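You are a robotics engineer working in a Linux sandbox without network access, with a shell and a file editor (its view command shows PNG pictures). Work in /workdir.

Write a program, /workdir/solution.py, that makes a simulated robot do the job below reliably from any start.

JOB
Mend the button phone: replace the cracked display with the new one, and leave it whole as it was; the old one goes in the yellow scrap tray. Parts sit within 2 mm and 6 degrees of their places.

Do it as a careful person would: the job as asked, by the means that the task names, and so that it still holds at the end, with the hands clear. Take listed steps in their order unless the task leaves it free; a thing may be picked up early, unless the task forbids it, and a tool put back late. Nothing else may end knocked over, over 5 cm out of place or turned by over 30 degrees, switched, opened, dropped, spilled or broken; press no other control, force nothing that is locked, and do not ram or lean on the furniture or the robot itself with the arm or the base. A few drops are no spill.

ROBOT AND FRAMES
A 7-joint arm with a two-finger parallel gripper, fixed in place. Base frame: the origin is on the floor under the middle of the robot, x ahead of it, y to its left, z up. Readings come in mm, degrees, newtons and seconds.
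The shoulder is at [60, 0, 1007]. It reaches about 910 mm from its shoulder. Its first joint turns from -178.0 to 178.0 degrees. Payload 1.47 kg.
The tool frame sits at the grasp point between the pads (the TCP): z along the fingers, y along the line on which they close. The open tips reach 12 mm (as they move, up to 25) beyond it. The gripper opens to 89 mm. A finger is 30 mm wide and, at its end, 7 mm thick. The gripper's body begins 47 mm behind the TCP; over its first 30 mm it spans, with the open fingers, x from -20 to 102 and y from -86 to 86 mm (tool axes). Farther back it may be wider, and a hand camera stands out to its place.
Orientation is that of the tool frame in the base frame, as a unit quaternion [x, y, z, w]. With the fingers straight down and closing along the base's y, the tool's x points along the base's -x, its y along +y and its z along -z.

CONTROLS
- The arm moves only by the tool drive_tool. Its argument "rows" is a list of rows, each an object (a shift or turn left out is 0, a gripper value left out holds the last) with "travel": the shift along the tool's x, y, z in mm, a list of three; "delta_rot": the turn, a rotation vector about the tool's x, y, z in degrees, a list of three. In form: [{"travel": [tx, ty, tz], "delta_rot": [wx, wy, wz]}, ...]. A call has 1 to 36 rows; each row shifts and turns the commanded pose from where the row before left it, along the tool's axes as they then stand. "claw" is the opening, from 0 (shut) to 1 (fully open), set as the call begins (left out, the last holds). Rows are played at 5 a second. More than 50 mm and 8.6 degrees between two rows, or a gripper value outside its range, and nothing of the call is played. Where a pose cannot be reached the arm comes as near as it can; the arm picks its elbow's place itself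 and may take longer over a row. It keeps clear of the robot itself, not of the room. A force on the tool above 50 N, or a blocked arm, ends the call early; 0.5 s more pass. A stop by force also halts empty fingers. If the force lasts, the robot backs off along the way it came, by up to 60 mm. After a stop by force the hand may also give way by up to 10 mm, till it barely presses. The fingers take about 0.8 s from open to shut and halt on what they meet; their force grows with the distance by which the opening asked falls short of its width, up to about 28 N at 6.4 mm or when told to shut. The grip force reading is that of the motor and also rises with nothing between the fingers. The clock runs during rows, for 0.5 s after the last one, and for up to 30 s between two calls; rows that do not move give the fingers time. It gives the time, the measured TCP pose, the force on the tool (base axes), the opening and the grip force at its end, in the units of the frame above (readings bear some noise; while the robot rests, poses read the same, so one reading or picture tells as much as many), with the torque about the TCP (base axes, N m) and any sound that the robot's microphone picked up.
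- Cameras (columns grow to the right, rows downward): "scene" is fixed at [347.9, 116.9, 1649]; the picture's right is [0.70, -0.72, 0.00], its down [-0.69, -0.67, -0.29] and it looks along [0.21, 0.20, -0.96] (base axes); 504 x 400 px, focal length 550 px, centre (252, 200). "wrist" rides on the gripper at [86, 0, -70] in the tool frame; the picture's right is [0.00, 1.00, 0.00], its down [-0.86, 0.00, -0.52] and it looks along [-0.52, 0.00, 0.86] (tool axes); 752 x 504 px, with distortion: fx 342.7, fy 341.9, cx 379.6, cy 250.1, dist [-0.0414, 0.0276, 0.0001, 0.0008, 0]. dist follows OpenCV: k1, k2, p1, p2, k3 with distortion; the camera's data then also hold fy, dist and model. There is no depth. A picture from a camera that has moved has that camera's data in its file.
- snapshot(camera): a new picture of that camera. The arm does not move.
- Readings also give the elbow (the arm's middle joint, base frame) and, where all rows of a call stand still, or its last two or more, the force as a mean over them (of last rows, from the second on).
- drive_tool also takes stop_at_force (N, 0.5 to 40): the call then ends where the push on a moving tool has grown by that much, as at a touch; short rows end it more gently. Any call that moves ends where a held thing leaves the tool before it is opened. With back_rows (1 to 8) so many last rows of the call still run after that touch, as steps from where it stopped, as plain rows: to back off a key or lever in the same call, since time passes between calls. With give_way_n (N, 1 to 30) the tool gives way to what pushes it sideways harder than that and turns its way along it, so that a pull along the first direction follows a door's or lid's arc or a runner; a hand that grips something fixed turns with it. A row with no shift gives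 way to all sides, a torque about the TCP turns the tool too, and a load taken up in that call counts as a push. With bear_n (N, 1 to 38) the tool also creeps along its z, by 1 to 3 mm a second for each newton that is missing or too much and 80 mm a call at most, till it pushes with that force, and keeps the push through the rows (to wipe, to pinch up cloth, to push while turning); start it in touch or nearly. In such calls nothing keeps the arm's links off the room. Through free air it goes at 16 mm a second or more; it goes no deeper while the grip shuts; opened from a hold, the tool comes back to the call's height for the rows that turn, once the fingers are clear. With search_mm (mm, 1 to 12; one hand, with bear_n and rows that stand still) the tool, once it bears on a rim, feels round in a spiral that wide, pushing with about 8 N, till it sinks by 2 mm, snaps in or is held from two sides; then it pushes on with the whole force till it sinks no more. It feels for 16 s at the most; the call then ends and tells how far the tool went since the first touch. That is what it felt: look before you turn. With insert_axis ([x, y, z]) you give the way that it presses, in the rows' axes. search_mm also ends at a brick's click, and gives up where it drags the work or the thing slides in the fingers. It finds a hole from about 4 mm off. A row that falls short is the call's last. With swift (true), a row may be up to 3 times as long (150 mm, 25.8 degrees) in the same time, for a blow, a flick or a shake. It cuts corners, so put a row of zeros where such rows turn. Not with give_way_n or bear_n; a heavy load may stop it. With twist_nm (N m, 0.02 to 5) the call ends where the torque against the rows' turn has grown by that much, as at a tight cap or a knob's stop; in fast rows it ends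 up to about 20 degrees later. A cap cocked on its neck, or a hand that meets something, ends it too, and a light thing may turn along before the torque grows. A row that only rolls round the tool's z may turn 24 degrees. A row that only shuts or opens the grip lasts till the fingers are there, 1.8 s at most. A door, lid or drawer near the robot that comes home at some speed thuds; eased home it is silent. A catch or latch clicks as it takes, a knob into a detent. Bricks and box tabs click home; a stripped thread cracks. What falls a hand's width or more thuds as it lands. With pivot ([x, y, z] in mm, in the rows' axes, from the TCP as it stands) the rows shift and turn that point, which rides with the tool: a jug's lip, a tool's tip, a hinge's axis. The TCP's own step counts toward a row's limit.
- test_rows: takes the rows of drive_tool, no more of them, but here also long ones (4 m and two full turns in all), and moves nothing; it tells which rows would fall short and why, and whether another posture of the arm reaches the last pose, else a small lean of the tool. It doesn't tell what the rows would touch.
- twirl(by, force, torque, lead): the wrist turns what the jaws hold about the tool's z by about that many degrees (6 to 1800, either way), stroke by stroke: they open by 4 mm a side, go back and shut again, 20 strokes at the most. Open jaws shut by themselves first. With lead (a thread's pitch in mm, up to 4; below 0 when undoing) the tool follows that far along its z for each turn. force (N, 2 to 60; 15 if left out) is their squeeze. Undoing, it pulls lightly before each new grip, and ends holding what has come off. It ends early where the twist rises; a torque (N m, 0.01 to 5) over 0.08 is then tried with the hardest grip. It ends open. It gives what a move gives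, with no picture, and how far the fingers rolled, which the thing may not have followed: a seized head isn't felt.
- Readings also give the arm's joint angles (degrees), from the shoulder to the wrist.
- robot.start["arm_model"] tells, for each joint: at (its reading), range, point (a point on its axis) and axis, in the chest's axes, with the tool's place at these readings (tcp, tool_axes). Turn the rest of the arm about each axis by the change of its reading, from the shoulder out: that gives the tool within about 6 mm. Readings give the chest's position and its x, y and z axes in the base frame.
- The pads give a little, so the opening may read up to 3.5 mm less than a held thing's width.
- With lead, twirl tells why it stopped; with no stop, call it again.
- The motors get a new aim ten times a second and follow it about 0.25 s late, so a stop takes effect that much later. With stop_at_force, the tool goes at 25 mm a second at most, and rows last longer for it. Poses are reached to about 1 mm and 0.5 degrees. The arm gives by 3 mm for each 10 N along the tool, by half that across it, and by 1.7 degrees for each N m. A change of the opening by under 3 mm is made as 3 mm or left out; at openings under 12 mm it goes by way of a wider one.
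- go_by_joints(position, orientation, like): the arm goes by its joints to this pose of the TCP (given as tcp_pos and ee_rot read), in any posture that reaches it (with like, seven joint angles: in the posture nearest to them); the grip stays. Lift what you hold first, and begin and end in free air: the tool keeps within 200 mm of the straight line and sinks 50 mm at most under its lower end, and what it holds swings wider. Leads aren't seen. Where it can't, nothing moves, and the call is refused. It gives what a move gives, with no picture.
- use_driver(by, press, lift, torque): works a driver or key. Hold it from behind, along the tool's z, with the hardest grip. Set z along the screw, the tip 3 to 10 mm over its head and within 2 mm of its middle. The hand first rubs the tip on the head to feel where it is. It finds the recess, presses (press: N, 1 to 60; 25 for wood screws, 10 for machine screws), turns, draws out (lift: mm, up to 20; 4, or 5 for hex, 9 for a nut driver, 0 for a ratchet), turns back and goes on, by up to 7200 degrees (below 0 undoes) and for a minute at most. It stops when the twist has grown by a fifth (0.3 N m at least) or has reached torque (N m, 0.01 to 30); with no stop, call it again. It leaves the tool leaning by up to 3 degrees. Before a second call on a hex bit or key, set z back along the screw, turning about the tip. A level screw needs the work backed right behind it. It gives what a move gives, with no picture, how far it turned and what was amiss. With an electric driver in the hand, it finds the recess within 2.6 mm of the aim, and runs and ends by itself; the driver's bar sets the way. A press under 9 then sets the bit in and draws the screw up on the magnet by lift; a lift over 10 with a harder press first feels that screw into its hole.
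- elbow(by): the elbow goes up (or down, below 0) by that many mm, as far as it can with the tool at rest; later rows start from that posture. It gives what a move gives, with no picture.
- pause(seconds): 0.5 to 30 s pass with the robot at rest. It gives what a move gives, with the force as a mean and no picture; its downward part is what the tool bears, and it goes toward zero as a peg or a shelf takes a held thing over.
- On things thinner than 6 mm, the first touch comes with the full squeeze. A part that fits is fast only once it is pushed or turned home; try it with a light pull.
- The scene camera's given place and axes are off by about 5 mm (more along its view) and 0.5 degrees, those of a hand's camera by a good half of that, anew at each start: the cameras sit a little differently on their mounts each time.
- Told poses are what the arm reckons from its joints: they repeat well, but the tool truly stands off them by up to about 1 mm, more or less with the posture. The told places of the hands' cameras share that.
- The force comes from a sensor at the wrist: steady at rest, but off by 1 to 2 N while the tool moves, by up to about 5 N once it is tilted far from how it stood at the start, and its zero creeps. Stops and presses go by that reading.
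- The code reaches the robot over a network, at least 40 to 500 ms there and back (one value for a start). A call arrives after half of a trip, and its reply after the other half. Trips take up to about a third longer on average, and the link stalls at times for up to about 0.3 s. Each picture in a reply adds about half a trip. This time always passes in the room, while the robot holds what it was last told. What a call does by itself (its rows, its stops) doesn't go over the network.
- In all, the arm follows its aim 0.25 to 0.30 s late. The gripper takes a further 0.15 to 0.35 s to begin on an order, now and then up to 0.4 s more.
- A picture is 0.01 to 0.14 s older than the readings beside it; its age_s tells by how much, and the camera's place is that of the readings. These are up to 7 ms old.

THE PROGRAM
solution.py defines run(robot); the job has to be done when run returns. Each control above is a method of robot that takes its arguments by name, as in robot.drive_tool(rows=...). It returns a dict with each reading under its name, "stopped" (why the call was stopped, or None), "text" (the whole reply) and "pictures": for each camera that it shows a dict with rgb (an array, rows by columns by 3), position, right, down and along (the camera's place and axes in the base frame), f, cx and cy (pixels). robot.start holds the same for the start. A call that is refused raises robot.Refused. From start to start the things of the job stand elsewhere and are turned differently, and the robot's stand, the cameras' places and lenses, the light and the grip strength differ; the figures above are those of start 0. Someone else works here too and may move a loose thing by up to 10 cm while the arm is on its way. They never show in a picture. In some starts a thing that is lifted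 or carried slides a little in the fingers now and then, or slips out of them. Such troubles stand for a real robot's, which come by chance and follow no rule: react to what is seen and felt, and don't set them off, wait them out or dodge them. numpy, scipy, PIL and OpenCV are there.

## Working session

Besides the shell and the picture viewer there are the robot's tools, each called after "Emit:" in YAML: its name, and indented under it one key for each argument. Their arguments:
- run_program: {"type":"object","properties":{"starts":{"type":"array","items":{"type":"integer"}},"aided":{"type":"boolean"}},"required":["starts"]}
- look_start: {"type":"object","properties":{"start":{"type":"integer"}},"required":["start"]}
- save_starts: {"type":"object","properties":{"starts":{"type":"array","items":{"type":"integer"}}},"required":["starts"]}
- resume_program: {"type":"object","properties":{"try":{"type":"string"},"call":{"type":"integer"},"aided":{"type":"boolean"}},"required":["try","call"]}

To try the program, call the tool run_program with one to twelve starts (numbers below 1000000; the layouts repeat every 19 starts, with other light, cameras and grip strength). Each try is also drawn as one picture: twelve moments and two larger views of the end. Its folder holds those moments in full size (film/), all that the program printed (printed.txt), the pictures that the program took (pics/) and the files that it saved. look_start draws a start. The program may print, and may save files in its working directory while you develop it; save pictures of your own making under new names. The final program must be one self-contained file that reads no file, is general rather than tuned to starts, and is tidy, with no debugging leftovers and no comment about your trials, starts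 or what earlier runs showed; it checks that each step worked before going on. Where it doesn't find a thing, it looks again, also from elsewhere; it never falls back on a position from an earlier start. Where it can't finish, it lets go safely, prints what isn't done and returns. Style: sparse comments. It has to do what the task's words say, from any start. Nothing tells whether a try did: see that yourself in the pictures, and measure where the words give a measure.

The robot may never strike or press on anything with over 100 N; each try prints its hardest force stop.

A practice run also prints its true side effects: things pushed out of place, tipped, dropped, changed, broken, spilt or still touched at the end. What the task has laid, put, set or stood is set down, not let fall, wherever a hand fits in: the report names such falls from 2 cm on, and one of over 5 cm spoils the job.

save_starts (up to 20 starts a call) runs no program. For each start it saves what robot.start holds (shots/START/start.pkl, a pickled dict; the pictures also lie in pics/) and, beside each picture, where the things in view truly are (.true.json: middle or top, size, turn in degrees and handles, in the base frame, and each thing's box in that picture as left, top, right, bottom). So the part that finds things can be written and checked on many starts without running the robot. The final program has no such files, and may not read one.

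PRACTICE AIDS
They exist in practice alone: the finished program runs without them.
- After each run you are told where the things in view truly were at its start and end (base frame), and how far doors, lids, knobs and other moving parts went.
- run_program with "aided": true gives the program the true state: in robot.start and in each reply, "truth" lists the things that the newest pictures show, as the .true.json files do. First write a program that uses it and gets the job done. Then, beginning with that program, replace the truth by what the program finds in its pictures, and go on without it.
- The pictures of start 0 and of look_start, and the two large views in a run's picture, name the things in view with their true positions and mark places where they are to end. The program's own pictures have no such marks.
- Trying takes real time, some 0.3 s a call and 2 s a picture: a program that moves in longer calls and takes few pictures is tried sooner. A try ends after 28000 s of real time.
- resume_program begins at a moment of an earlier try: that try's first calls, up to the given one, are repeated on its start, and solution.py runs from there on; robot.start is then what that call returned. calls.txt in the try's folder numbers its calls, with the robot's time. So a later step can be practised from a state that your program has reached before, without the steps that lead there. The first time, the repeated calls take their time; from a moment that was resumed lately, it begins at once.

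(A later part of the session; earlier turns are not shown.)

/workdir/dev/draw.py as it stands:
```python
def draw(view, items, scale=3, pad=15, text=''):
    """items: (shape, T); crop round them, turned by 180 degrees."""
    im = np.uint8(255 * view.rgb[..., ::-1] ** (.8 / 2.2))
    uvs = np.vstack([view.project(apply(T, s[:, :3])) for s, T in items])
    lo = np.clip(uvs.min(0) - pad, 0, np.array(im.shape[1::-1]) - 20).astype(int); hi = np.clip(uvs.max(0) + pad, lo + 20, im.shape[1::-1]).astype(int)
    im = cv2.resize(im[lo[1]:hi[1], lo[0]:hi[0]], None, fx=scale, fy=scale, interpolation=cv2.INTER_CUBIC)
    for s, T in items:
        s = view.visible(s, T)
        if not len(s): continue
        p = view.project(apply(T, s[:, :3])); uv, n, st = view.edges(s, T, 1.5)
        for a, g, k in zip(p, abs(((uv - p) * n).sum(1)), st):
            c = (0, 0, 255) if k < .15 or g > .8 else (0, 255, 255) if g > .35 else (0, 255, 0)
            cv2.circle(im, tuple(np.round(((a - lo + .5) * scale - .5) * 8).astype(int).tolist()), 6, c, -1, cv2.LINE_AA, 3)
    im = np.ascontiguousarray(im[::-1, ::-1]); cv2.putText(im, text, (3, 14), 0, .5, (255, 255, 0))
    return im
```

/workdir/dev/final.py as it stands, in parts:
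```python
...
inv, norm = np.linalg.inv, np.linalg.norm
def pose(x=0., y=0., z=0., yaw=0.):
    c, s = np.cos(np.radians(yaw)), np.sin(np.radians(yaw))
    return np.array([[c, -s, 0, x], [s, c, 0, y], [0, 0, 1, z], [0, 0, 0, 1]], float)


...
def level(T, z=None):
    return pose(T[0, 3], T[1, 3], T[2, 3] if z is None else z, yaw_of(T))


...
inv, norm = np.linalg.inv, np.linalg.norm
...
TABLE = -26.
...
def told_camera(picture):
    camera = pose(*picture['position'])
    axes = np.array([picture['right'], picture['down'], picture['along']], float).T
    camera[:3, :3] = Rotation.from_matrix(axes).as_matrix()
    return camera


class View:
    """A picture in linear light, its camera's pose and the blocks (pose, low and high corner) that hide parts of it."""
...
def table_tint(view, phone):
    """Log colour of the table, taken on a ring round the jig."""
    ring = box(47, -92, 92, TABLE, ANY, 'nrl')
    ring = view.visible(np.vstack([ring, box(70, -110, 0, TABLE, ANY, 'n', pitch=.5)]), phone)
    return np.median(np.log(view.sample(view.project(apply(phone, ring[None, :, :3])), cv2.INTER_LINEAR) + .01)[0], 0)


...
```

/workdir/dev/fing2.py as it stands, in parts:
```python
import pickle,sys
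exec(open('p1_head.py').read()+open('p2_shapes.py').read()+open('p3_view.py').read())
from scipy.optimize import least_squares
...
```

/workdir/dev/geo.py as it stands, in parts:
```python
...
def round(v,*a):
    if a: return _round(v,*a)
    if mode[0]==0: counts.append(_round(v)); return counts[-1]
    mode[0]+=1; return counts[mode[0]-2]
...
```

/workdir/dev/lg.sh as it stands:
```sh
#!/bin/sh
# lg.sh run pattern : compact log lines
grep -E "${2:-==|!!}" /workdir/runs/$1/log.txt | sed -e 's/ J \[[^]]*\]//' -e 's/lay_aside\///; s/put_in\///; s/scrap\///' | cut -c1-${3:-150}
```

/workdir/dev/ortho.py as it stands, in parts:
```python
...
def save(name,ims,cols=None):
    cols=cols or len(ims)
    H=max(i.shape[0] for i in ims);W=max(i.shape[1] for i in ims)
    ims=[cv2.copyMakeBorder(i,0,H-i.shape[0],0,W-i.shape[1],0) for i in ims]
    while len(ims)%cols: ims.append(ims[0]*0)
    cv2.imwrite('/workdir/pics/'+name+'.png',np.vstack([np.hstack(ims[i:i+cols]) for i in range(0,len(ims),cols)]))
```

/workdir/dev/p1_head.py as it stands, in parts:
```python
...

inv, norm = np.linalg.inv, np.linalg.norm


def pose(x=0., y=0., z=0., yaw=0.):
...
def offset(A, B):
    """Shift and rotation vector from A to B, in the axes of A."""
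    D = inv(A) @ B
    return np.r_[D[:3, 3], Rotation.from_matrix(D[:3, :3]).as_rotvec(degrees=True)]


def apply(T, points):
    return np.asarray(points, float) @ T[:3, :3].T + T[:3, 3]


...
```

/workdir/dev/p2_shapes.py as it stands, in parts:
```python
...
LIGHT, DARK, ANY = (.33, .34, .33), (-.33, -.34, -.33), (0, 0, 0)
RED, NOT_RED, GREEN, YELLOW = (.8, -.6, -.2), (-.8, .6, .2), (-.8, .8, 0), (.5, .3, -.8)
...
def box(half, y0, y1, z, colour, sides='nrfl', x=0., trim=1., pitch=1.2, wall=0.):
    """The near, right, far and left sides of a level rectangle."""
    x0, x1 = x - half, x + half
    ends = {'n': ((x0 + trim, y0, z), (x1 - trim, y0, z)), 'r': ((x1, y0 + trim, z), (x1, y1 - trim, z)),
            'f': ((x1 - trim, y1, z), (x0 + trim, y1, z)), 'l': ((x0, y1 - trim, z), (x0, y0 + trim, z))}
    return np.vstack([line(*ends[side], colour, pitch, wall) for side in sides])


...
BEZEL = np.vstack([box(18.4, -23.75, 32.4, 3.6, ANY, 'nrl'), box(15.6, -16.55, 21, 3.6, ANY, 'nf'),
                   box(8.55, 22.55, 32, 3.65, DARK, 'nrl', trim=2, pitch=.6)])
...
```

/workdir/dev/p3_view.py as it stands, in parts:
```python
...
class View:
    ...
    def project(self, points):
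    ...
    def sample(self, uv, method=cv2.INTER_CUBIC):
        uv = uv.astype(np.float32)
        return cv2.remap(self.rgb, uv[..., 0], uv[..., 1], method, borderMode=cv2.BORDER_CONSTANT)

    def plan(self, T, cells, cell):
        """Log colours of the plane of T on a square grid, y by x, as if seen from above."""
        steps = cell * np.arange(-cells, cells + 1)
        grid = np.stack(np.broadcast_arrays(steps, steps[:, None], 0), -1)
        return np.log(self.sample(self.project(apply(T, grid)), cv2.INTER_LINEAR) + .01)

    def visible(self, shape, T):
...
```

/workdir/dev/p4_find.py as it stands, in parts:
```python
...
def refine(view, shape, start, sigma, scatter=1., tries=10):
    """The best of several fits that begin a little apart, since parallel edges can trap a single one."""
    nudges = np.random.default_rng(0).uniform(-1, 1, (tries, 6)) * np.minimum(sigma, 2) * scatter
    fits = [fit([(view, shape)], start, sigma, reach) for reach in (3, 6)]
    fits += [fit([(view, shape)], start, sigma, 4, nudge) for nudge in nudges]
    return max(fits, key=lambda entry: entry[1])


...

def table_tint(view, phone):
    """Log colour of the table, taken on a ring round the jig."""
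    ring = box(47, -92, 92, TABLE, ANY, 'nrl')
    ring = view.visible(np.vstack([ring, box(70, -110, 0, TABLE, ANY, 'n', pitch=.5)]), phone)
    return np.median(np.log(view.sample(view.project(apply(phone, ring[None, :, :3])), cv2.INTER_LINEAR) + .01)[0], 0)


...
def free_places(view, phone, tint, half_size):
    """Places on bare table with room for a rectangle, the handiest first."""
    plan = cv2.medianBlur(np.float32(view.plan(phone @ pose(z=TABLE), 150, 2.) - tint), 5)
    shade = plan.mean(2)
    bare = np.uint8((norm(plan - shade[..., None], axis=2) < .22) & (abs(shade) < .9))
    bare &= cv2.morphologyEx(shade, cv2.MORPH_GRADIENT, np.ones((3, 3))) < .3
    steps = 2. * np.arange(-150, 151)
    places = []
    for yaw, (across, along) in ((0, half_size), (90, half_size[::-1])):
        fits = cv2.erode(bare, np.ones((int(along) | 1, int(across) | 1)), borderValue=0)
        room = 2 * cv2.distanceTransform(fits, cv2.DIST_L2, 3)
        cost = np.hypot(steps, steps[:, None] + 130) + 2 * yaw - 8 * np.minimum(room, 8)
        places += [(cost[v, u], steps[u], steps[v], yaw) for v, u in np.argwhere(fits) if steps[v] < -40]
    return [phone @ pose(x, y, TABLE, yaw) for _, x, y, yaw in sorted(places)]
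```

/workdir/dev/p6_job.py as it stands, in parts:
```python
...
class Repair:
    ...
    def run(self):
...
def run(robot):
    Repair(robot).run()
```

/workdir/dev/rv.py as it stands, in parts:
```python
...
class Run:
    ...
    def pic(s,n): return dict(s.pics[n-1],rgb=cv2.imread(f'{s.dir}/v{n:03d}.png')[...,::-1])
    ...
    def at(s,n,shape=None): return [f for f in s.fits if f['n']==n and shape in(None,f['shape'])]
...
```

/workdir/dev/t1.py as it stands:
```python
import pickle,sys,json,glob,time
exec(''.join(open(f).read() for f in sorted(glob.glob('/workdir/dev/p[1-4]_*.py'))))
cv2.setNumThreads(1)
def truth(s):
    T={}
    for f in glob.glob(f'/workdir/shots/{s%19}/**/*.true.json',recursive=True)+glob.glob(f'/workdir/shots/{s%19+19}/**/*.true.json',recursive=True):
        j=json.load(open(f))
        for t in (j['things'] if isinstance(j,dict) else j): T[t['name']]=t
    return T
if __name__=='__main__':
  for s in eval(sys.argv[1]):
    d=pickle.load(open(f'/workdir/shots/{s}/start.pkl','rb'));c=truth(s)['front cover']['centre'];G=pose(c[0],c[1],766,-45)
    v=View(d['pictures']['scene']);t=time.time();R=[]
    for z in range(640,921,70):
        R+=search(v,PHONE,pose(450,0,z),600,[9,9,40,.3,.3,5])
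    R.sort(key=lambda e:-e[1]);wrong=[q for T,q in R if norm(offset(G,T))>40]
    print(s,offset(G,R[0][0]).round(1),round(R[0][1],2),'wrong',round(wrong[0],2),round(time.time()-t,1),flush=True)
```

View /workdir/pics/a.png

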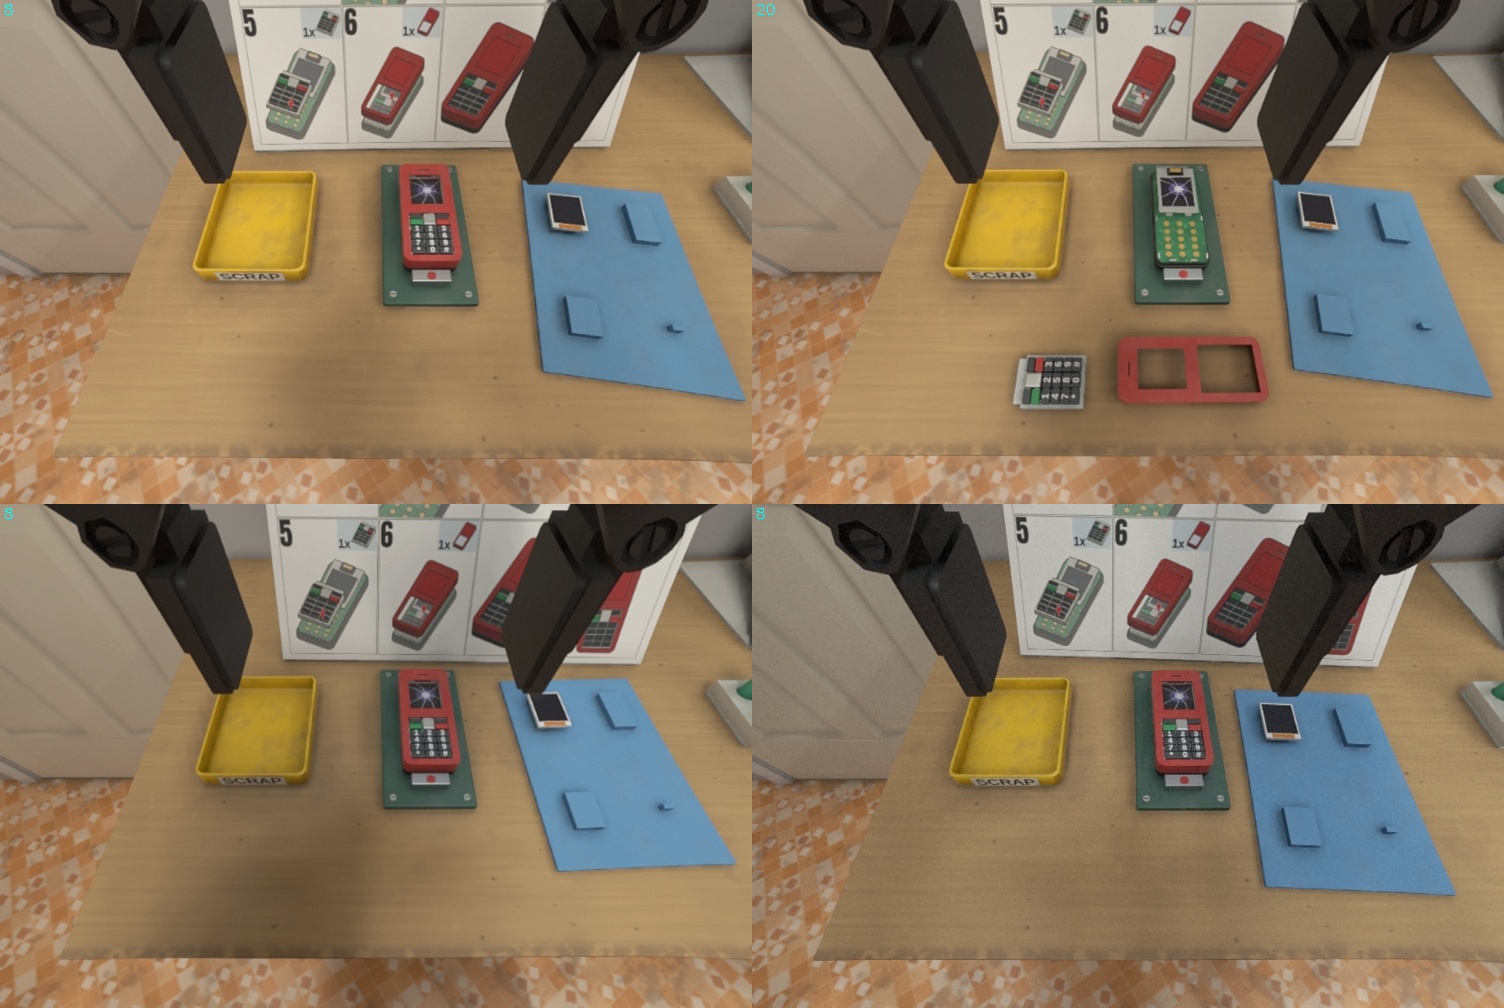

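```bash
cd /workdir/dev && cat > t5.py <<'E'
from rv import *
def ctx(name,n):
    r=Run(name); f=r.at(7,'PHONE')[0]; ph=level(f['T']); v7=r.view(f)
    corr=inv(told_camera(r.pic(7)))@f['camera']
    return r,ph,table_tint(v7,ph),View(r.pic(n),told_camera(r.pic(n))@corr)
if __name__=='__main__':
  ims=[]
  for name,n in (('017_start7',8),('017_start7',20),('017_start3',20),('017_start5',8)):
    r,ph,tint,view=ctx(name,n)
    plan = cv2.medianBlur(np.float32(view.plan(ph @ pose(z=TABLE), 150, 2.) - tint), 5)
    shade = plan.mean(2)
    a=norm(plan - shade[..., None], axis=2);b=cv2.morphologyEx(shade, cv2.MORPH_GRADIENT, np.ones((3, 3)))
    print(tint,table_tint(view,ph))
    for m in (a/.44,abs(shade)/1.8,b/.6): ims.append(cv2.applyColorMap(np.uint8(255*m.clip(0,1))[::-1],cv2.COLORMAP_JET))
  save('a',ims,6)
E
python3 t5.py
```

```text
[-1.9073098 -2.4652538 -3.3058567] [-1.4245163 -1.9883605 -2.8784866]
[-1.9073098 -2.4652538 -3.3058567] [-1.7765888 -2.3255508 -3.1454613]
[-1.6253227 -2.1748972 -3.0643053] [-1.6663448 -2.1641512 -2.943729 ]
[-1.8156438 -2.324407  -3.1240416] [-1.7437937 -2.2212536 -3.0130079]
```

View /workdir/pics/a.png

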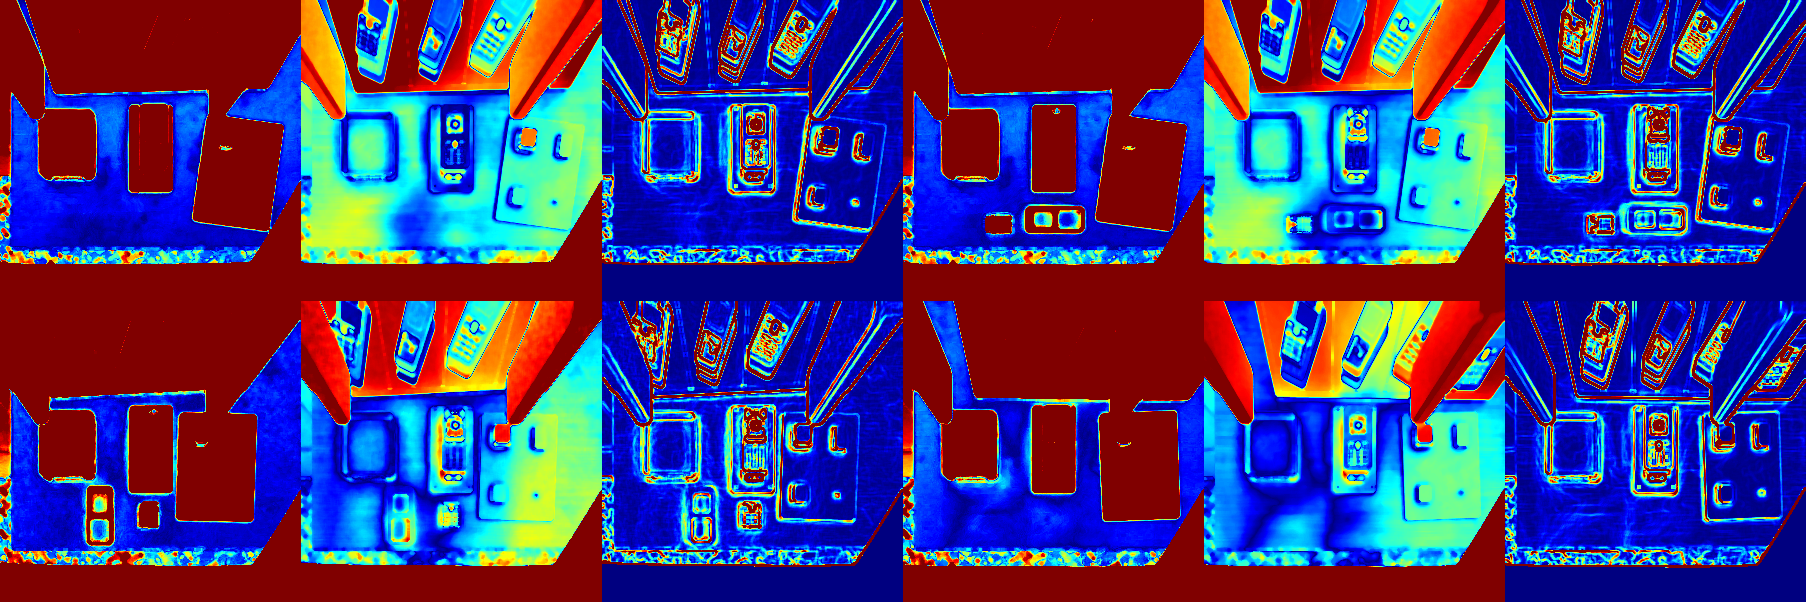

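```bash
cd /workdir/dev && mkdir -p old/v017 && cp p[1-6]_*.py hooks.py old/v017/ && for s in 3 5 6; do ./lg.sh 017_start$s "^[0-9]+ [0-9]+s .*(pick|set_down|press_home)" 150 | awk '{for(i=1;i<=NF;i++) if($i=="w" && $(i+2)>3) print}' | cut -c1-130 | head -30; done | head -50; ./lg.sh 017_start5 press_home; ./lg.sh 017_start6 press_home
```

```text
31 53s pick [-0.0 -0.3 20.8 -0.1 0.3 -0.2] F [-0.5 0.1 0.6] w 48.6 24.3
32 56s pick [0.1 -0.3 43.8 -0.1 0.3 -0.2] F [-0.3 -0.2 -0.1] w 48.6 24.3 heard: pop
36 71s set_down [-99.9 -131.8 -0.7 0.0 -0.3 -0.2] F [0.3 0.1 0.1] w 48.6 24.1 TOUCH
53 100s pick [-0.2 -28.9 24.1 0.0 0.0 -0.0] F [-0.1 0.4 -0.2] w 39.9 13.3
54 102s pick [-0.3 -28.6 35.4 0.0 0.0 -0.0] F [-0.5 0.0 -0.1] w 39.9 13.7
58 114s set_down [-2.3 -132.8 -1.8 0.0 0.0 -0.0] F [-0.3 0.3 0.4] w 39.9 13.3 TOUCH
74 142s pick [-0.5 20.2 24.3 0.0 0.0 -0.0] F [-0.2 -0.1 0.2] w 36.9 13.8
75 144s pick [-0.5 20.2 35.2 0.0 0.0 -0.0] F [-0.3 0.4 -0.5] w 36.9 13.3
79 162s set_down [-189.9 -131.1 -1.9 0.0 0.0 -0.0] F [-0.5 0.4 0.1] w 36.9 14.0 TOUCH
97 192s pick [-0.2 20.8 24.3 -0.3 -0.2 -0.3] F [-0.3 0.5 -0.3] w 33.8 12.7
98 194s pick [-0.3 20.5 34.8 -0.3 -0.2 -0.3] F [-1.1 0.5 -0.1] w 33.8 13.0
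102 208s set_down [-160.5 -0.7 2.2 -0.1 0.0 11.1] F [-0.4 0.1 0.7] w 33.8 13.1 TOUCH
122 245s pick [94.3 22.3 8.6 0.1 -0.1 -1.6] F [-0.6 0.8 0.6] w 33.8 13.5
123 248s pick [94.1 22.1 35.0 0.1 -0.1 -1.6] F [-0.2 0.2 0.4] w 33.8 14.0
135 266s set_down [0.4 21.3 24.4 -0.0 0.3 -0.2] F [-0.6 0.4 0.5] w 33.8 13.8 TOUCH
149 289s pick [-189.2 -130.7 -1.4 0.3 0.2 -0.2] F [-1.0 0.2 0.3] w 36.9 13.5
150 293s pick [-188.9 -130.7 35.8 0.2 0.1 -0.2] F [-0.8 0.6 -0.1] w 36.9 13.7
156 310s set_down [-0.1 20.4 24.5 0.2 0.1 0.3] F [-0.8 0.2 0.7] w 36.9 13.2 TOUCH
169 331s pick [-1.8 -132.1 -1.7 0.2 0.2 -0.2] F [-1.0 0.1 0.6] w 39.9 13.4
170 335s pick [-1.7 -132.0 35.4 0.2 0.2 -0.2] F [-1.1 -0.1 0.0] w 39.9 13.5
176 347s set_down [0.0 -28.8 24.0 -0.3 -0.2 0.2] F [-1.0 0.5 0.7] w 39.9 13.7 TOUCH
189 368s pick [-99.7 -131.6 -0.6 -0.1 -0.0 -0.3] F [-0.8 0.1 0.0] w 49.0 22.6
190 372s pick [-99.5 -132.2 43.8 -0.1 -0.0 -0.3] F [-0.3 0.2 0.0] w 49.0 22.1
196 386s set_down [0.1 -0.5 22.8 0.3 0.2 -0.1] F [-0.2 0.1 0.6] w 49.0 23.0 TOUCH
30 49s pick [0.3 -0.2 21.7 0.3 0.2 0.0] F [0.6 0.2 0.6] w 48.8 23.5
31 52s pick [0.1 -0.7 44.1 0.3 0.4 0.0] F [0.1 0.0 0.0] w 48.8 23.9 heard: pop
35 66s set_down [-99.2 -128.9 0.2 0.0 -0.3 0.0] F [-0.1 0.1 0.3] w 48.8 23.5 TOUCH
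52 95s pick [-0.1 -28.9 23.9 0.1 0.1 0.0] F [-0.4 0.1 0.2] w 40.0 13.3
53 97s pick [0.1 -29.1 35.5 0.1 0.1 0.0] F [-0.4 0.2 -0.1] w 40.0 13.7
57 108s set_down [-0.0 -132.2 -2.0 0.1 0.1 0.0] F [-0.2 0.2 0.5] w 40.0 13.3 TOUCH
73 136s pick [0.3 20.4 24.2 0.2 -0.4 0.0] F [-0.7 -0.1 0.1] w 36.8 13.1
74 138s pick [0.2 20.6 36.2 0.3 -0.4 0.0] F [-0.7 -0.2 -0.2] w 36.8 13.4
78 154s set_down [-184.7 -109.6 -1.6 0.0 0.0 0.0] F [-0.5 -0.1 0.5] w 36.8 13.6 TOUCH
97 185s pick [0.1 19.9 24.1 -0.0 -0.1 0.2] F [-0.7 0.2 0.2] w 34.0 13.0
98 187s pick [0.1 20.3 35.8 -0.0 -0.1 0.2] F [-0.4 -0.2 0.0] w 34.0 13.8
102 202s set_down [-160.2 0.5 2.0 -0.0 -0.1 15.6] F [-0.5 0.0 0.8] w 34.0 13.7 TOUCH
121 236s pick [131.5 21.9 8.8 -0.3 -0.2 2.0] F [-0.3 0.0 0.2] w 34.0 13.7
122 239s pick [131.2 21.6 35.2 -0.3 -0.2 2.0] F [-0.1 0.0 -0.3] w 34.0 13.2
128 252s set_down [-0.6 21.2 24.7 0.1 0.0 0.1] F [-0.1 -0.1 0.4] w 34.0 13.5 TOUCH
140 272s pick [-184.7 -110.3 -1.6 0.1 0.0 0.1] F [0.0 -0.1 0.0] w 36.8 12.8
141 276s pick [-184.7 -109.8 35.8 0.1 0.0 0.1] F [-0.2 0.0 -0.1] w 36.8 13.2
149 294s set_down [-0.3 20.9 24.7 0.1 0.0 0.1] F [-0.2 -0.1 0.5] w 36.8 13.8 TOUCH
161 314s pick [-0.6 -131.9 -1.9 -0.6 0.2 0.1] F [0.0 -0.1 -0.1] w 40.0 13.7
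162 318s pick [-0.1 -132.2 35.3 -0.6 0.2 0.1] F [-0.1 0.0 -0.3] w 40.0 13.5
170 331s set_down [-0.2 -29.3 24.5 -0.0 -0.0 0.1] F [0.3 0.1 0.4] w 40.0 13.5 TOUCH
184 353s pick [-99.1 -129.2 -0.6 -0.4 -0.2 -0.5] F [0.3 0.1 0.0] w 49.2 22.8
185 357s pick [-99.2 -129.3 45.2 -0.4 -0.2 -0.5] F [0.2 0.3 -0.3] w 49.2 22.4
197 377s set_down [-0.3 -0.5 22.6 0.1 -0.0 -0.2] F [0.3 0.1 0.3] w 49.2 22.2 TOUCH
31 52s pick [-0.2 0.7 21.7 0.0 0.0 0.0] F [1.1 -0.3 0.9] w 48.8 22.8
32 55s pick [-0.2 0.2 44.6 0.0 0.1 0.0] F [0.2 0.0 -0.1] w 48.8 22.6 heard: pop
200 381s press_home [0.6 9.2 38.2 0.1 -0.0 -0.2] F [0.1 0.2 0.1] w 59.2 0.0
201 383s press_home [0.6 9.2 38.2 0.1 -0.0 -0.2] F [0.0 0.1 0.0] w 33.2 0.0
202 386s press_home [0.8 9.3 33.3 0.1 0.4 -0.2] F [-0.7 -0.5 4.3] w 31.6 0.1 heard: snap TOUCH
203 388s press_home/rise [-0.1 8.5 49.0 0.2 0.4 -0.2] F [-0.1 0.0 -0.2] w 31.6 0.0
199 387s press_home [0.4 8.6 38.2 0.1 -0.1 -0.0] F [0.6 0.0 0.6] w 58.4 0.0
200 389s press_home [0.3 8.7 38.1 -0.3 -0.4 -0.0] F [0.5 0.2 0.2] w 33.1 0.0
201 393s press_home [-0.0 9.3 33.1 -0.1 -0.2 0.1] F [-1.1 -1.3 4.3] w 33.1 0.8 heard: snap TOUCH
202 395s press_home/rise [0.3 8.6 49.8 -0.1 -0.2 0.1] F [0.3 0.2 0.4] w 33.1 0.0
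```

```bash
cd /workdir/dev && python3 - <<'E'
import re
s=open('p1_head.py').read()
s=s[:s.rindex('\n\ninv, norm = np.linalg.inv')]+'\n'
open('p1_head.py','w').write(s.rstrip('\n')+'\n')
s=open('p2_shapes.py').read()
a=s.index('BEZEL = ');b=s.index('COVER = ')
s=s[:a]+'''BEZEL = np.vstack([box(18.4, -28.05, 28.1, 3.6, ANY, 'nrl'), box(15.6, -20.85, 16.7, 3.6, ANY, 'nf'),
                   box(8.55, 18.25, 27.7, 3.65, DARK, 'nrl', trim=2, pitch=.6)])
BEZEL_FACE = np.vstack([box(14, -24.5, 0, 3.6, ANY, 'n'), box(13.5, 18, 27, 3.6, ANY, 'rl', pitch=.7)])
EARPIECE = np.vstack([box(5.4, -2.1, 2.1, 3.3, LIGHT, trim=.7, pitch=.5), box(7, -3.5, 3.5, 3.1, DARK, pitch=3, wall=3.1)])
KEYPAD = np.vstack([box(20.05, -26.35, 19.8, 4.5, ANY, 'rl', trim=4), box(20.05, -26.5, 19.8, 0, ANY, 'n', trim=15),
                    box(17, 19.8, 26.55, 5.1, ANY, 'f', pitch=2),
                    *(box(4, -23.65, 0, 5.75, DARK, 'n', x=x) for x in (-11.7, 0, 11.7)),
                    *(box(1.5, y - 2.45, y + 2.45, 9.5, LIGHT, 'nf', x=x, pitch=.75)
                      for x in (-11.7, 0, 11.7) for y in (2.05, -5.35, -12.7)),
                    box(1.52, -22.55, -17.65, 9.5, LIGHT, pitch=.75),
                    *(box(5.45, 6.8, 12.15, 9.3, colour, 'rfl', x=x, pitch=.8)
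                      for x, colour in ((-11.7, GREEN), (11.7, RED))),
                    *(box(5.45, 12.8, 18.7, 9.3, DARK, 'f', x=x) for x in (-11.7, 11.7))])
'''+s[b:]
open('p2_shapes.py','w').write('\n\n'+s.lstrip('\n'))
s=open('p3_view.py').read()
s=s.replace('''    def plan(self, T, cells, cell):
        """Log colours of the plane of T on a square grid, y by x, as if seen from above."""
        steps = cell * np.arange(-cells, cells + 1)
        grid = np.stack(np.broadcast_arrays(steps, steps[:, None], 0), -1)
        return np.log(self.sample(self.project(apply(T, grid)), cv2.INTER_LINEAR) + .01)
''','''    def colours(self, T, points):
        """Log colours of points given in the frame T."""
        uv = self.project(apply(T, points))
        return np.log(self.sample(uv.reshape(len(uv), -1, 2), cv2.INTER_LINEAR) + .01).reshape(np.shape(points))

    def plan(self, T, cells, cell):
        """The plane of T on a square grid, y by x, as if seen from above."""
        steps = cell * np.arange(-cells, cells + 1)
        return self.colours(T, np.stack(np.broadcast_arrays(steps, steps[:, None], 0), -1))
''')
open('p3_view.py','w').write(s)
s=open('p4_find.py').read()
s=s.replace('''def table_tint(view, phone):''','''def is_grey(view, bezel):
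    face = view.colours(bezel, BEZEL_FACE[:, :3])
    shade = face.mean(1)
    return np.mean((norm(face - shade[:, None], axis=1) < .4) & (abs(shade - np.median(shade)) < .8)) > .8


def is_gilt(view, earpiece):
    top = view.colours(earpiece, box(4, -.5, .5, 3.3, ANY, 'nf')[:, :3]).mean(0)
    rim = view.colours(earpiece, box(6.2, -3.5, 0, 3.1, ANY, 'n')[:, :3]).mean(0)
    return top[1] - top[2] > .5 and 0 < top[0] - top[1] < .9 and top[1] - rim[1] > 1


def table_tint(view, phone):''')
s=s.replace('''    return np.median(np.log(view.sample(view.project(apply(phone, ring[None, :, :3])), cv2.INTER_LINEAR) + .01)[0], 0)''','''    return np.median(view.colours(phone, ring[:, :3]), 0)''')
s=s.replace("(abs(shade) < .9))","(abs(shade - .3) < 1.5))").replace("np.ones((3, 3))) < .3\n","np.ones((3, 3))) < .4\n")
open('p4_find.py','w').write(s)
E
tail -5 p1_head.py; cat > t6.py <<'E'
from rv import *
# earpiece as seen in the logged bezel views
for name in sys.argv[1:]:
    r=Run(name)
    for f in r.fits:
        if f['shape']=='BEZEL' and f['q']>.85 and 'search' not in f['who']:
            v=r.view(f);B,q=refine(v,BEZEL,f['T']@pose(y=4.3),(5,5,5,4,4,5))
            S=B@pose(0,22.97,3.75);T,qe=refine(v,EARPIECE,S,(1,1,.02,8,8,5),tries=4)
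            face = v.colours(B, BEZEL_FACE[:, :3]); sh=face.mean(1)
            top = v.colours(T, box(4, -.5, .5, 3.3, ANY, 'nf')[:, :3]).mean(0);rim = v.colours(T, box(6.2, -3.5, 0, 3.1, ANY, 'n')[:, :3]).mean(0)
            T2,q2=refine(v,EARPIECE,S,(5,5,5,4,4,5))
            print(name[-2:],f['n'],f['who'][-10:].ljust(10),'%.2f %.2f'%(q,qe),offset(S,T).round(2),'| free',offset(S,T2)[1:3].round(1),'| chroma %.2f dev %.2f'%(np.percentile(norm(face-sh[:,None],axis=1),90),np.percentile(abs(sh-np.median(sh)),90)),'| %.2f %.2f %.2f'%(top[1]-top[2],top[0]-top[1],top[1]-rim[1]))
E
python3 - <<'E'
import subprocess
print(subprocess.run('cd /workdir/dev; sed -i "1a np.set_printoptions(suppress=True,linewidth=200)" t6.py; python3 t6.py 017_start3 017_start5 017_start4 016_start10',shell=True,capture_output=True,text=True).stdout)
E
```

```text
    return pose(T[0, 3], T[1, 3], T[2, 3] if z is None else z, yaw_of(T))


def raised(T, dz):
    return pose(z=dz) @ T
t3 21 aside/find 0.98 0.90 [ 0.02  0.31 -0.    2.7  -0.98 -0.42] | free [ 1.  -0.7] | chroma 0.27 dev 0.27 | 1.49 0.66 2.47
t3 22 aside/pick 0.98 0.88 [ 0.07  0.27  0.    2.08 -0.27 -0.44] | free [-0.2  0.4] | chroma 0.32 dev 0.63 | 1.55 0.68 2.56
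t3 23 aside/pick 0.98 0.89 [ 0.    0.03 -0.    1.73  0.2   0.38] | free [ 1.  -0.7] | chroma 0.34 dev 0.56 | 1.52 0.69 2.54
t3 24 pick/watch 0.94 0.90 [-0.05  0.06  0.    1.43  0.09  0.02] | free [-1.   0.8] | chroma 0.29 dev 0.62 | 1.57 0.66 2.73
t3 25 side/watch 0.90 0.88 [-0.04  0.08  0.    1.61  0.19 -0.03] | free [-1.2  1. ] | chroma 0.28 dev 0.72 | 1.53 0.61 2.54
t3 45 ut_in/find 0.99 0.88 [-0.03  0.09  0.    1.47  0.54  0.2 ] | free [-0.5  0.7] | chroma 0.30 dev 0.81 | 1.48 0.62 2.39
t3 46 ut_in/pick 1.00 0.90 [ 0.01  0.28 -0.    2.08 -0.34 -0.51] | free [ 1.2 -0.7] | chroma 0.32 dev 0.64 | 1.53 0.66 2.31
t3 47 ut_in/pick 0.97 0.90 [-0.07  0.15  0.    2.53  0.77  0.56] | free [-0.1  0.1] | chroma 0.31 dev 0.55 | 1.55 0.66 2.42
t3 48 pick/watch 0.88 0.90 [-0.18 -0.05 -0.    1.71  0.12 -0.8 ] | free [ 0.1 -0.1] | chroma 0.26 dev 0.73 | 1.53 0.64 2.63
t3 49 lign/watch 0.95 0.88 [-0.21  0.01  0.    1.8   0.34 -0.08] | free [-0.2  0.2] | chroma 0.31 dev 0.61 | 1.55 0.66 2.76
t3 50 lign/watch 0.93 0.87 [-0.23  0.01 -0.    1.88  0.71  0.03] | free [ 0. -0.] | chroma 0.30 dev 0.59 | 1.50 0.66 2.57
t3 51 ut_in/sits 0.97 0.90 [-0.25 -0.01  0.    1.83 -0.2  -0.63] | free [-1.5  1.1] | chroma 0.34 dev 0.48 | 1.53 0.71 2.65
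t5 21 aside/find 0.98 0.90 [-0.    0.25 -0.    1.83 -0.28 -0.13] | free [ 0.8 -0.6] | chroma 0.17 dev 0.23 | 1.39 0.59 2.19
t5 22 aside/pick 0.98 0.88 [-0.04  0.13  0.    2.14  0.01  0.07] | free [-0.7  0.6] | chroma 0.19 dev 0.46 | 1.44 0.64 2.46
t5 23 aside/pick 0.95 0.90 [-0.04  0.11 -0.    0.51  0.04  0.1 ] | free [ 1.  -0.7] | chroma 0.20 dev 0.54 | 1.41 0.67 2.35
t5 24 pick/watch 0.90 0.90 [-0.05 -0.09 -0.   -0.92 -0.77 -0.15] | free [ 0.5 -0.4] | chroma 0.18 dev 0.55 | 1.39 0.61 2.19
t5 42 ut_in/find 0.99 0.90 [ 0.04  0.32 -0.    2.7  -0.08 -0.06] | free [ 0.9 -0.7] | chroma 0.26 dev 0.62 | 1.37 0.58 2.08
t5 43 ut_in/pick 0.99 0.90 [-0.11  0.27  0.    2.35  1.05  0.89] | free [ 0.5 -0.2] | chroma 0.37 dev 0.48 | 1.38 0.61 2.02
t5 44 ut_in/pick 0.99 0.82 [ 0.05  0.23 -0.    0.98 -0.57 -0.47] | free [ 0.6 -0.3] | chroma 0.40 dev 0.53 | 1.37 0.63 1.99
t5 45 pick/watch 0.87 0.90 [-0.42  0.   -0.   -0.23  0.32  0.45] | free [ 0.4 -0.3] | chroma 0.18 dev 0.76 | 1.38 0.58 2.18
t5 46 lign/watch 0.91 0.90 [-0.44 -0.05 -0.    0.23  0.21  0.37] | free [ 0.2 -0.2] | chroma 0.18 dev 0.53 | 1.42 0.62 2.44
t5 47 lign/watch 0.90 0.90 [-0.43 -0.05 -0.    0.34  0.01  0.38] | free [ 0.2 -0.2] | chroma 0.18 dev 0.55 | 1.42 0.62 2.35
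t5 48 lign/watch 0.90 0.90 [-0.43 -0.08 -0.    0.04  0.15  0.39] | free [ 0.2 -0.2] | chroma 0.18 dev 0.55 | 1.45 0.62 2.50
t5 49 ut_in/sits 0.99 0.88 [-0.42 -0.07 -0.    1.09  0.39  0.43] | free [ 0.7 -0.6] | chroma 0.20 dev 0.53 | 1.42 0.65 2.45
t4 21 aside/find 0.98 0.90 [-0.03  0.19  0.    1.32 -0.07  0.02] | free [-0.8  0.9] | chroma 0.14 dev 0.27 | 1.38 0.54 2.23
t4 22 aside/pick 0.99 0.89 [-0.04 -0.01  0.    1.16 -0.46 -0.12] | free [-0.6  0.4] | chroma 0.15 dev 0.32 | 1.41 0.54 2.41
t4 23 aside/pick 0.97 0.90 [0.03 0.26 0.   1.54 0.4  0.65] | free [-0.3  0.4] | chroma 0.16 dev 0.38 | 1.39 0.56 2.33
t4 24 pick/watch 0.95 0.85 [ 0.06  0.34  0.    1.98 -0.37 -0.06] | free [-0.3  0.5] | chroma 0.14 dev 0.45 | 1.43 0.53 2.54
t4 25 side/watch 0.87 0.90 [0.03 0.14 0.   2.72 0.13 0.21] | free [-0.7  0.6] | chroma 0.10 dev 0.44 | 1.38 0.54 2.23
t4 42 ut_in/find 0.98 0.92 [ 0.02  0.55 -0.    2.63 -0.35 -0.32] | free [ 1.7 -1.3] | chroma 0.09 dev 0.30 | 1.42 0.51 1.97
t4 43 ut_in/pick 0.97 0.92 [-0.04  0.24  0.    0.76 -0.16 -0.19] | free [ 0.3 -0.1] | chroma 0.11 dev 0.39 | 1.39 0.53 2.08
t4 44 ut_in/pick 0.97 0.92 [ 0.01  0.24 -0.    2.15 -0.42 -0.11] | free [ 0.7 -0.4] | chroma 0.11 dev 0.50 | 1.37 0.54 2.15
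t4 46 ut_in/find 1.00 0.50 [-1.6  -0.56 -0.   10.08 -2.11 -1.37] | free [-3.9  3.8] | chroma 0.09 dev 0.39 | 0.10 -0.01 0.18
t4 47 ut_in/pick 0.99 0.82 [-1.57 -0.8  -0.   33.45 -3.69 -2.48] | free [-18.   12.7] | chroma 0.10 dev 0.46 | 0.10 -0.00 1.01
t4 48 ut_in/pick 0.99 0.55 [  1.52  -2.19  -0.   -25.11   0.52   0.67] | free [-11.9   7. ] | chroma 0.10 dev 0.41 | 0.09 -0.00 0.07
t4 49 pick/watch 0.90 0.75 [ 1.5  -1.51 -0.   27.86  2.71  1.97] | free [-12.3   7.5] | chroma 0.10 dev 0.43 | 0.09 0.00 1.08
t4 50 lign/watch 0.93 0.72 [ -0.67  -0.58  -0.   -47.79  -0.25  -0.79] | free [-11.2   6.7] | chroma 0.14 dev 0.41 | 0.02 0.01 -0.38
t4 51 lign/watch 0.97 0.57 [  1.61  -1.99  -0.   -25.32   0.07  -0.02] | free [-11.1   6.6] | chroma 0.14 dev 0.38 | 0.10 0.01 0.05
t4 52 ut_in/sits 1.00 0.56 [ -1.7   -2.06  -0.   -26.43  -0.08  -0.84] | free [-11.    6.6] | chroma 0.16 dev 0.32 | 0.11 0.04 0.07
10 21 aside/find 0.98 0.89 [-0.06  0.32  0.    2.3   1.16  0.77] | free [ 0.4 -0.1] | chroma 0.15 dev 0.36 | 1.40 0.58 2.37
10 22 aside/pick 0.99 0.90 [ 0.01  0.22  0.    1.14 -0.9  -0.47] | free [0.1 0.1] | chroma 0.16 dev 0.51 | 1.42 0.59 2.61
10 23 aside/pick 0.96 0.91 [-0.01  0.05  0.    1.72 -0.25  0.34] | free [-0.2  0.2] | chroma 0.15 dev 0.44 | 1.40 0.59 2.52
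10 24 pick/watch 0.94 0.89 [ 0.05 -0.06 -0.    0.62  0.42  0.43] | free [-0.1  0.2] | chroma 0.16 dev 0.56 | 1.43 0.57 2.73
10 25 side/watch 0.97 0.89 [ 0.06 -0.1  -0.    0.6   0.55  0.26] | free [-0.3  0.4] | chroma 0.09 dev 0.43 | 1.34 0.58 2.09
10 45 ut_in/find 1.00 0.91 [ 0.07  0.15  0.    2.1  -0.2  -0.06] | free [ 0.2 -0.1] | chroma 0.09 dev 0.38 | 1.37 0.55 2.30
10 46 ut_in/pick 0.97 0.89 [0.08 0.32 0.   2.28 0.36 0.36] | free [-0.2  0.4] | chroma 0.11 dev 0.46 | 1.34 0.58 2.15
10 47 ut_in/pick 0.95 0.92 [-0.02  0.1  -0.    0.55  1.09  1.16] | free [ 0.9 -0.6] | chroma 0.10 dev 0.49 | 1.37 0.56 2.16
10 48 pick/watch 0.89 0.89 [-0.28 -0.07  0.   -0.13 -1.35 -1.51] | free [-2.4  2. ] | chroma 0.11 dev 0.57 | 1.35 0.58 2.24
10 49 lign/watch 0.92 0.89 [-0.29 -0.02  0.   -0.83 -1.01 -1.15] | free [-0.4  0.3] | chroma 0.16 dev 0.59 | 1.37 0.57 2.33
10 50 lign/watch 0.94 0.90 [-0.29 -0.01  0.   -0.74 -1.12 -1.45] | free [-0.6  0.4] | chroma 0.15 dev 0.61 | 1.37 0.58 2.35
10 51 lign/watch 0.91 0.90 [-0.3  -0.01  0.   -0.67 -0.87 -1.06] | free [-0.5  0.4] | chroma 0.16 dev 0.58 | 1.40 0.57 2.45
10 52 lign/watch 0.91 0.89 [-0.3  -0.02  0.   -0.63 -1.14 -1.17] | free [-0.6  0.5] | chroma 0.16 dev 0.60 | 1.39 0.58 2.40
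10 53 ut_in/sits 0.96 0.90 [-0.37  0.3   0.    2.51  0.48  0.84] | free [-0.4  0.5] | chroma 0.16 dev 0.41 | 1.40 0.60 2.42
```

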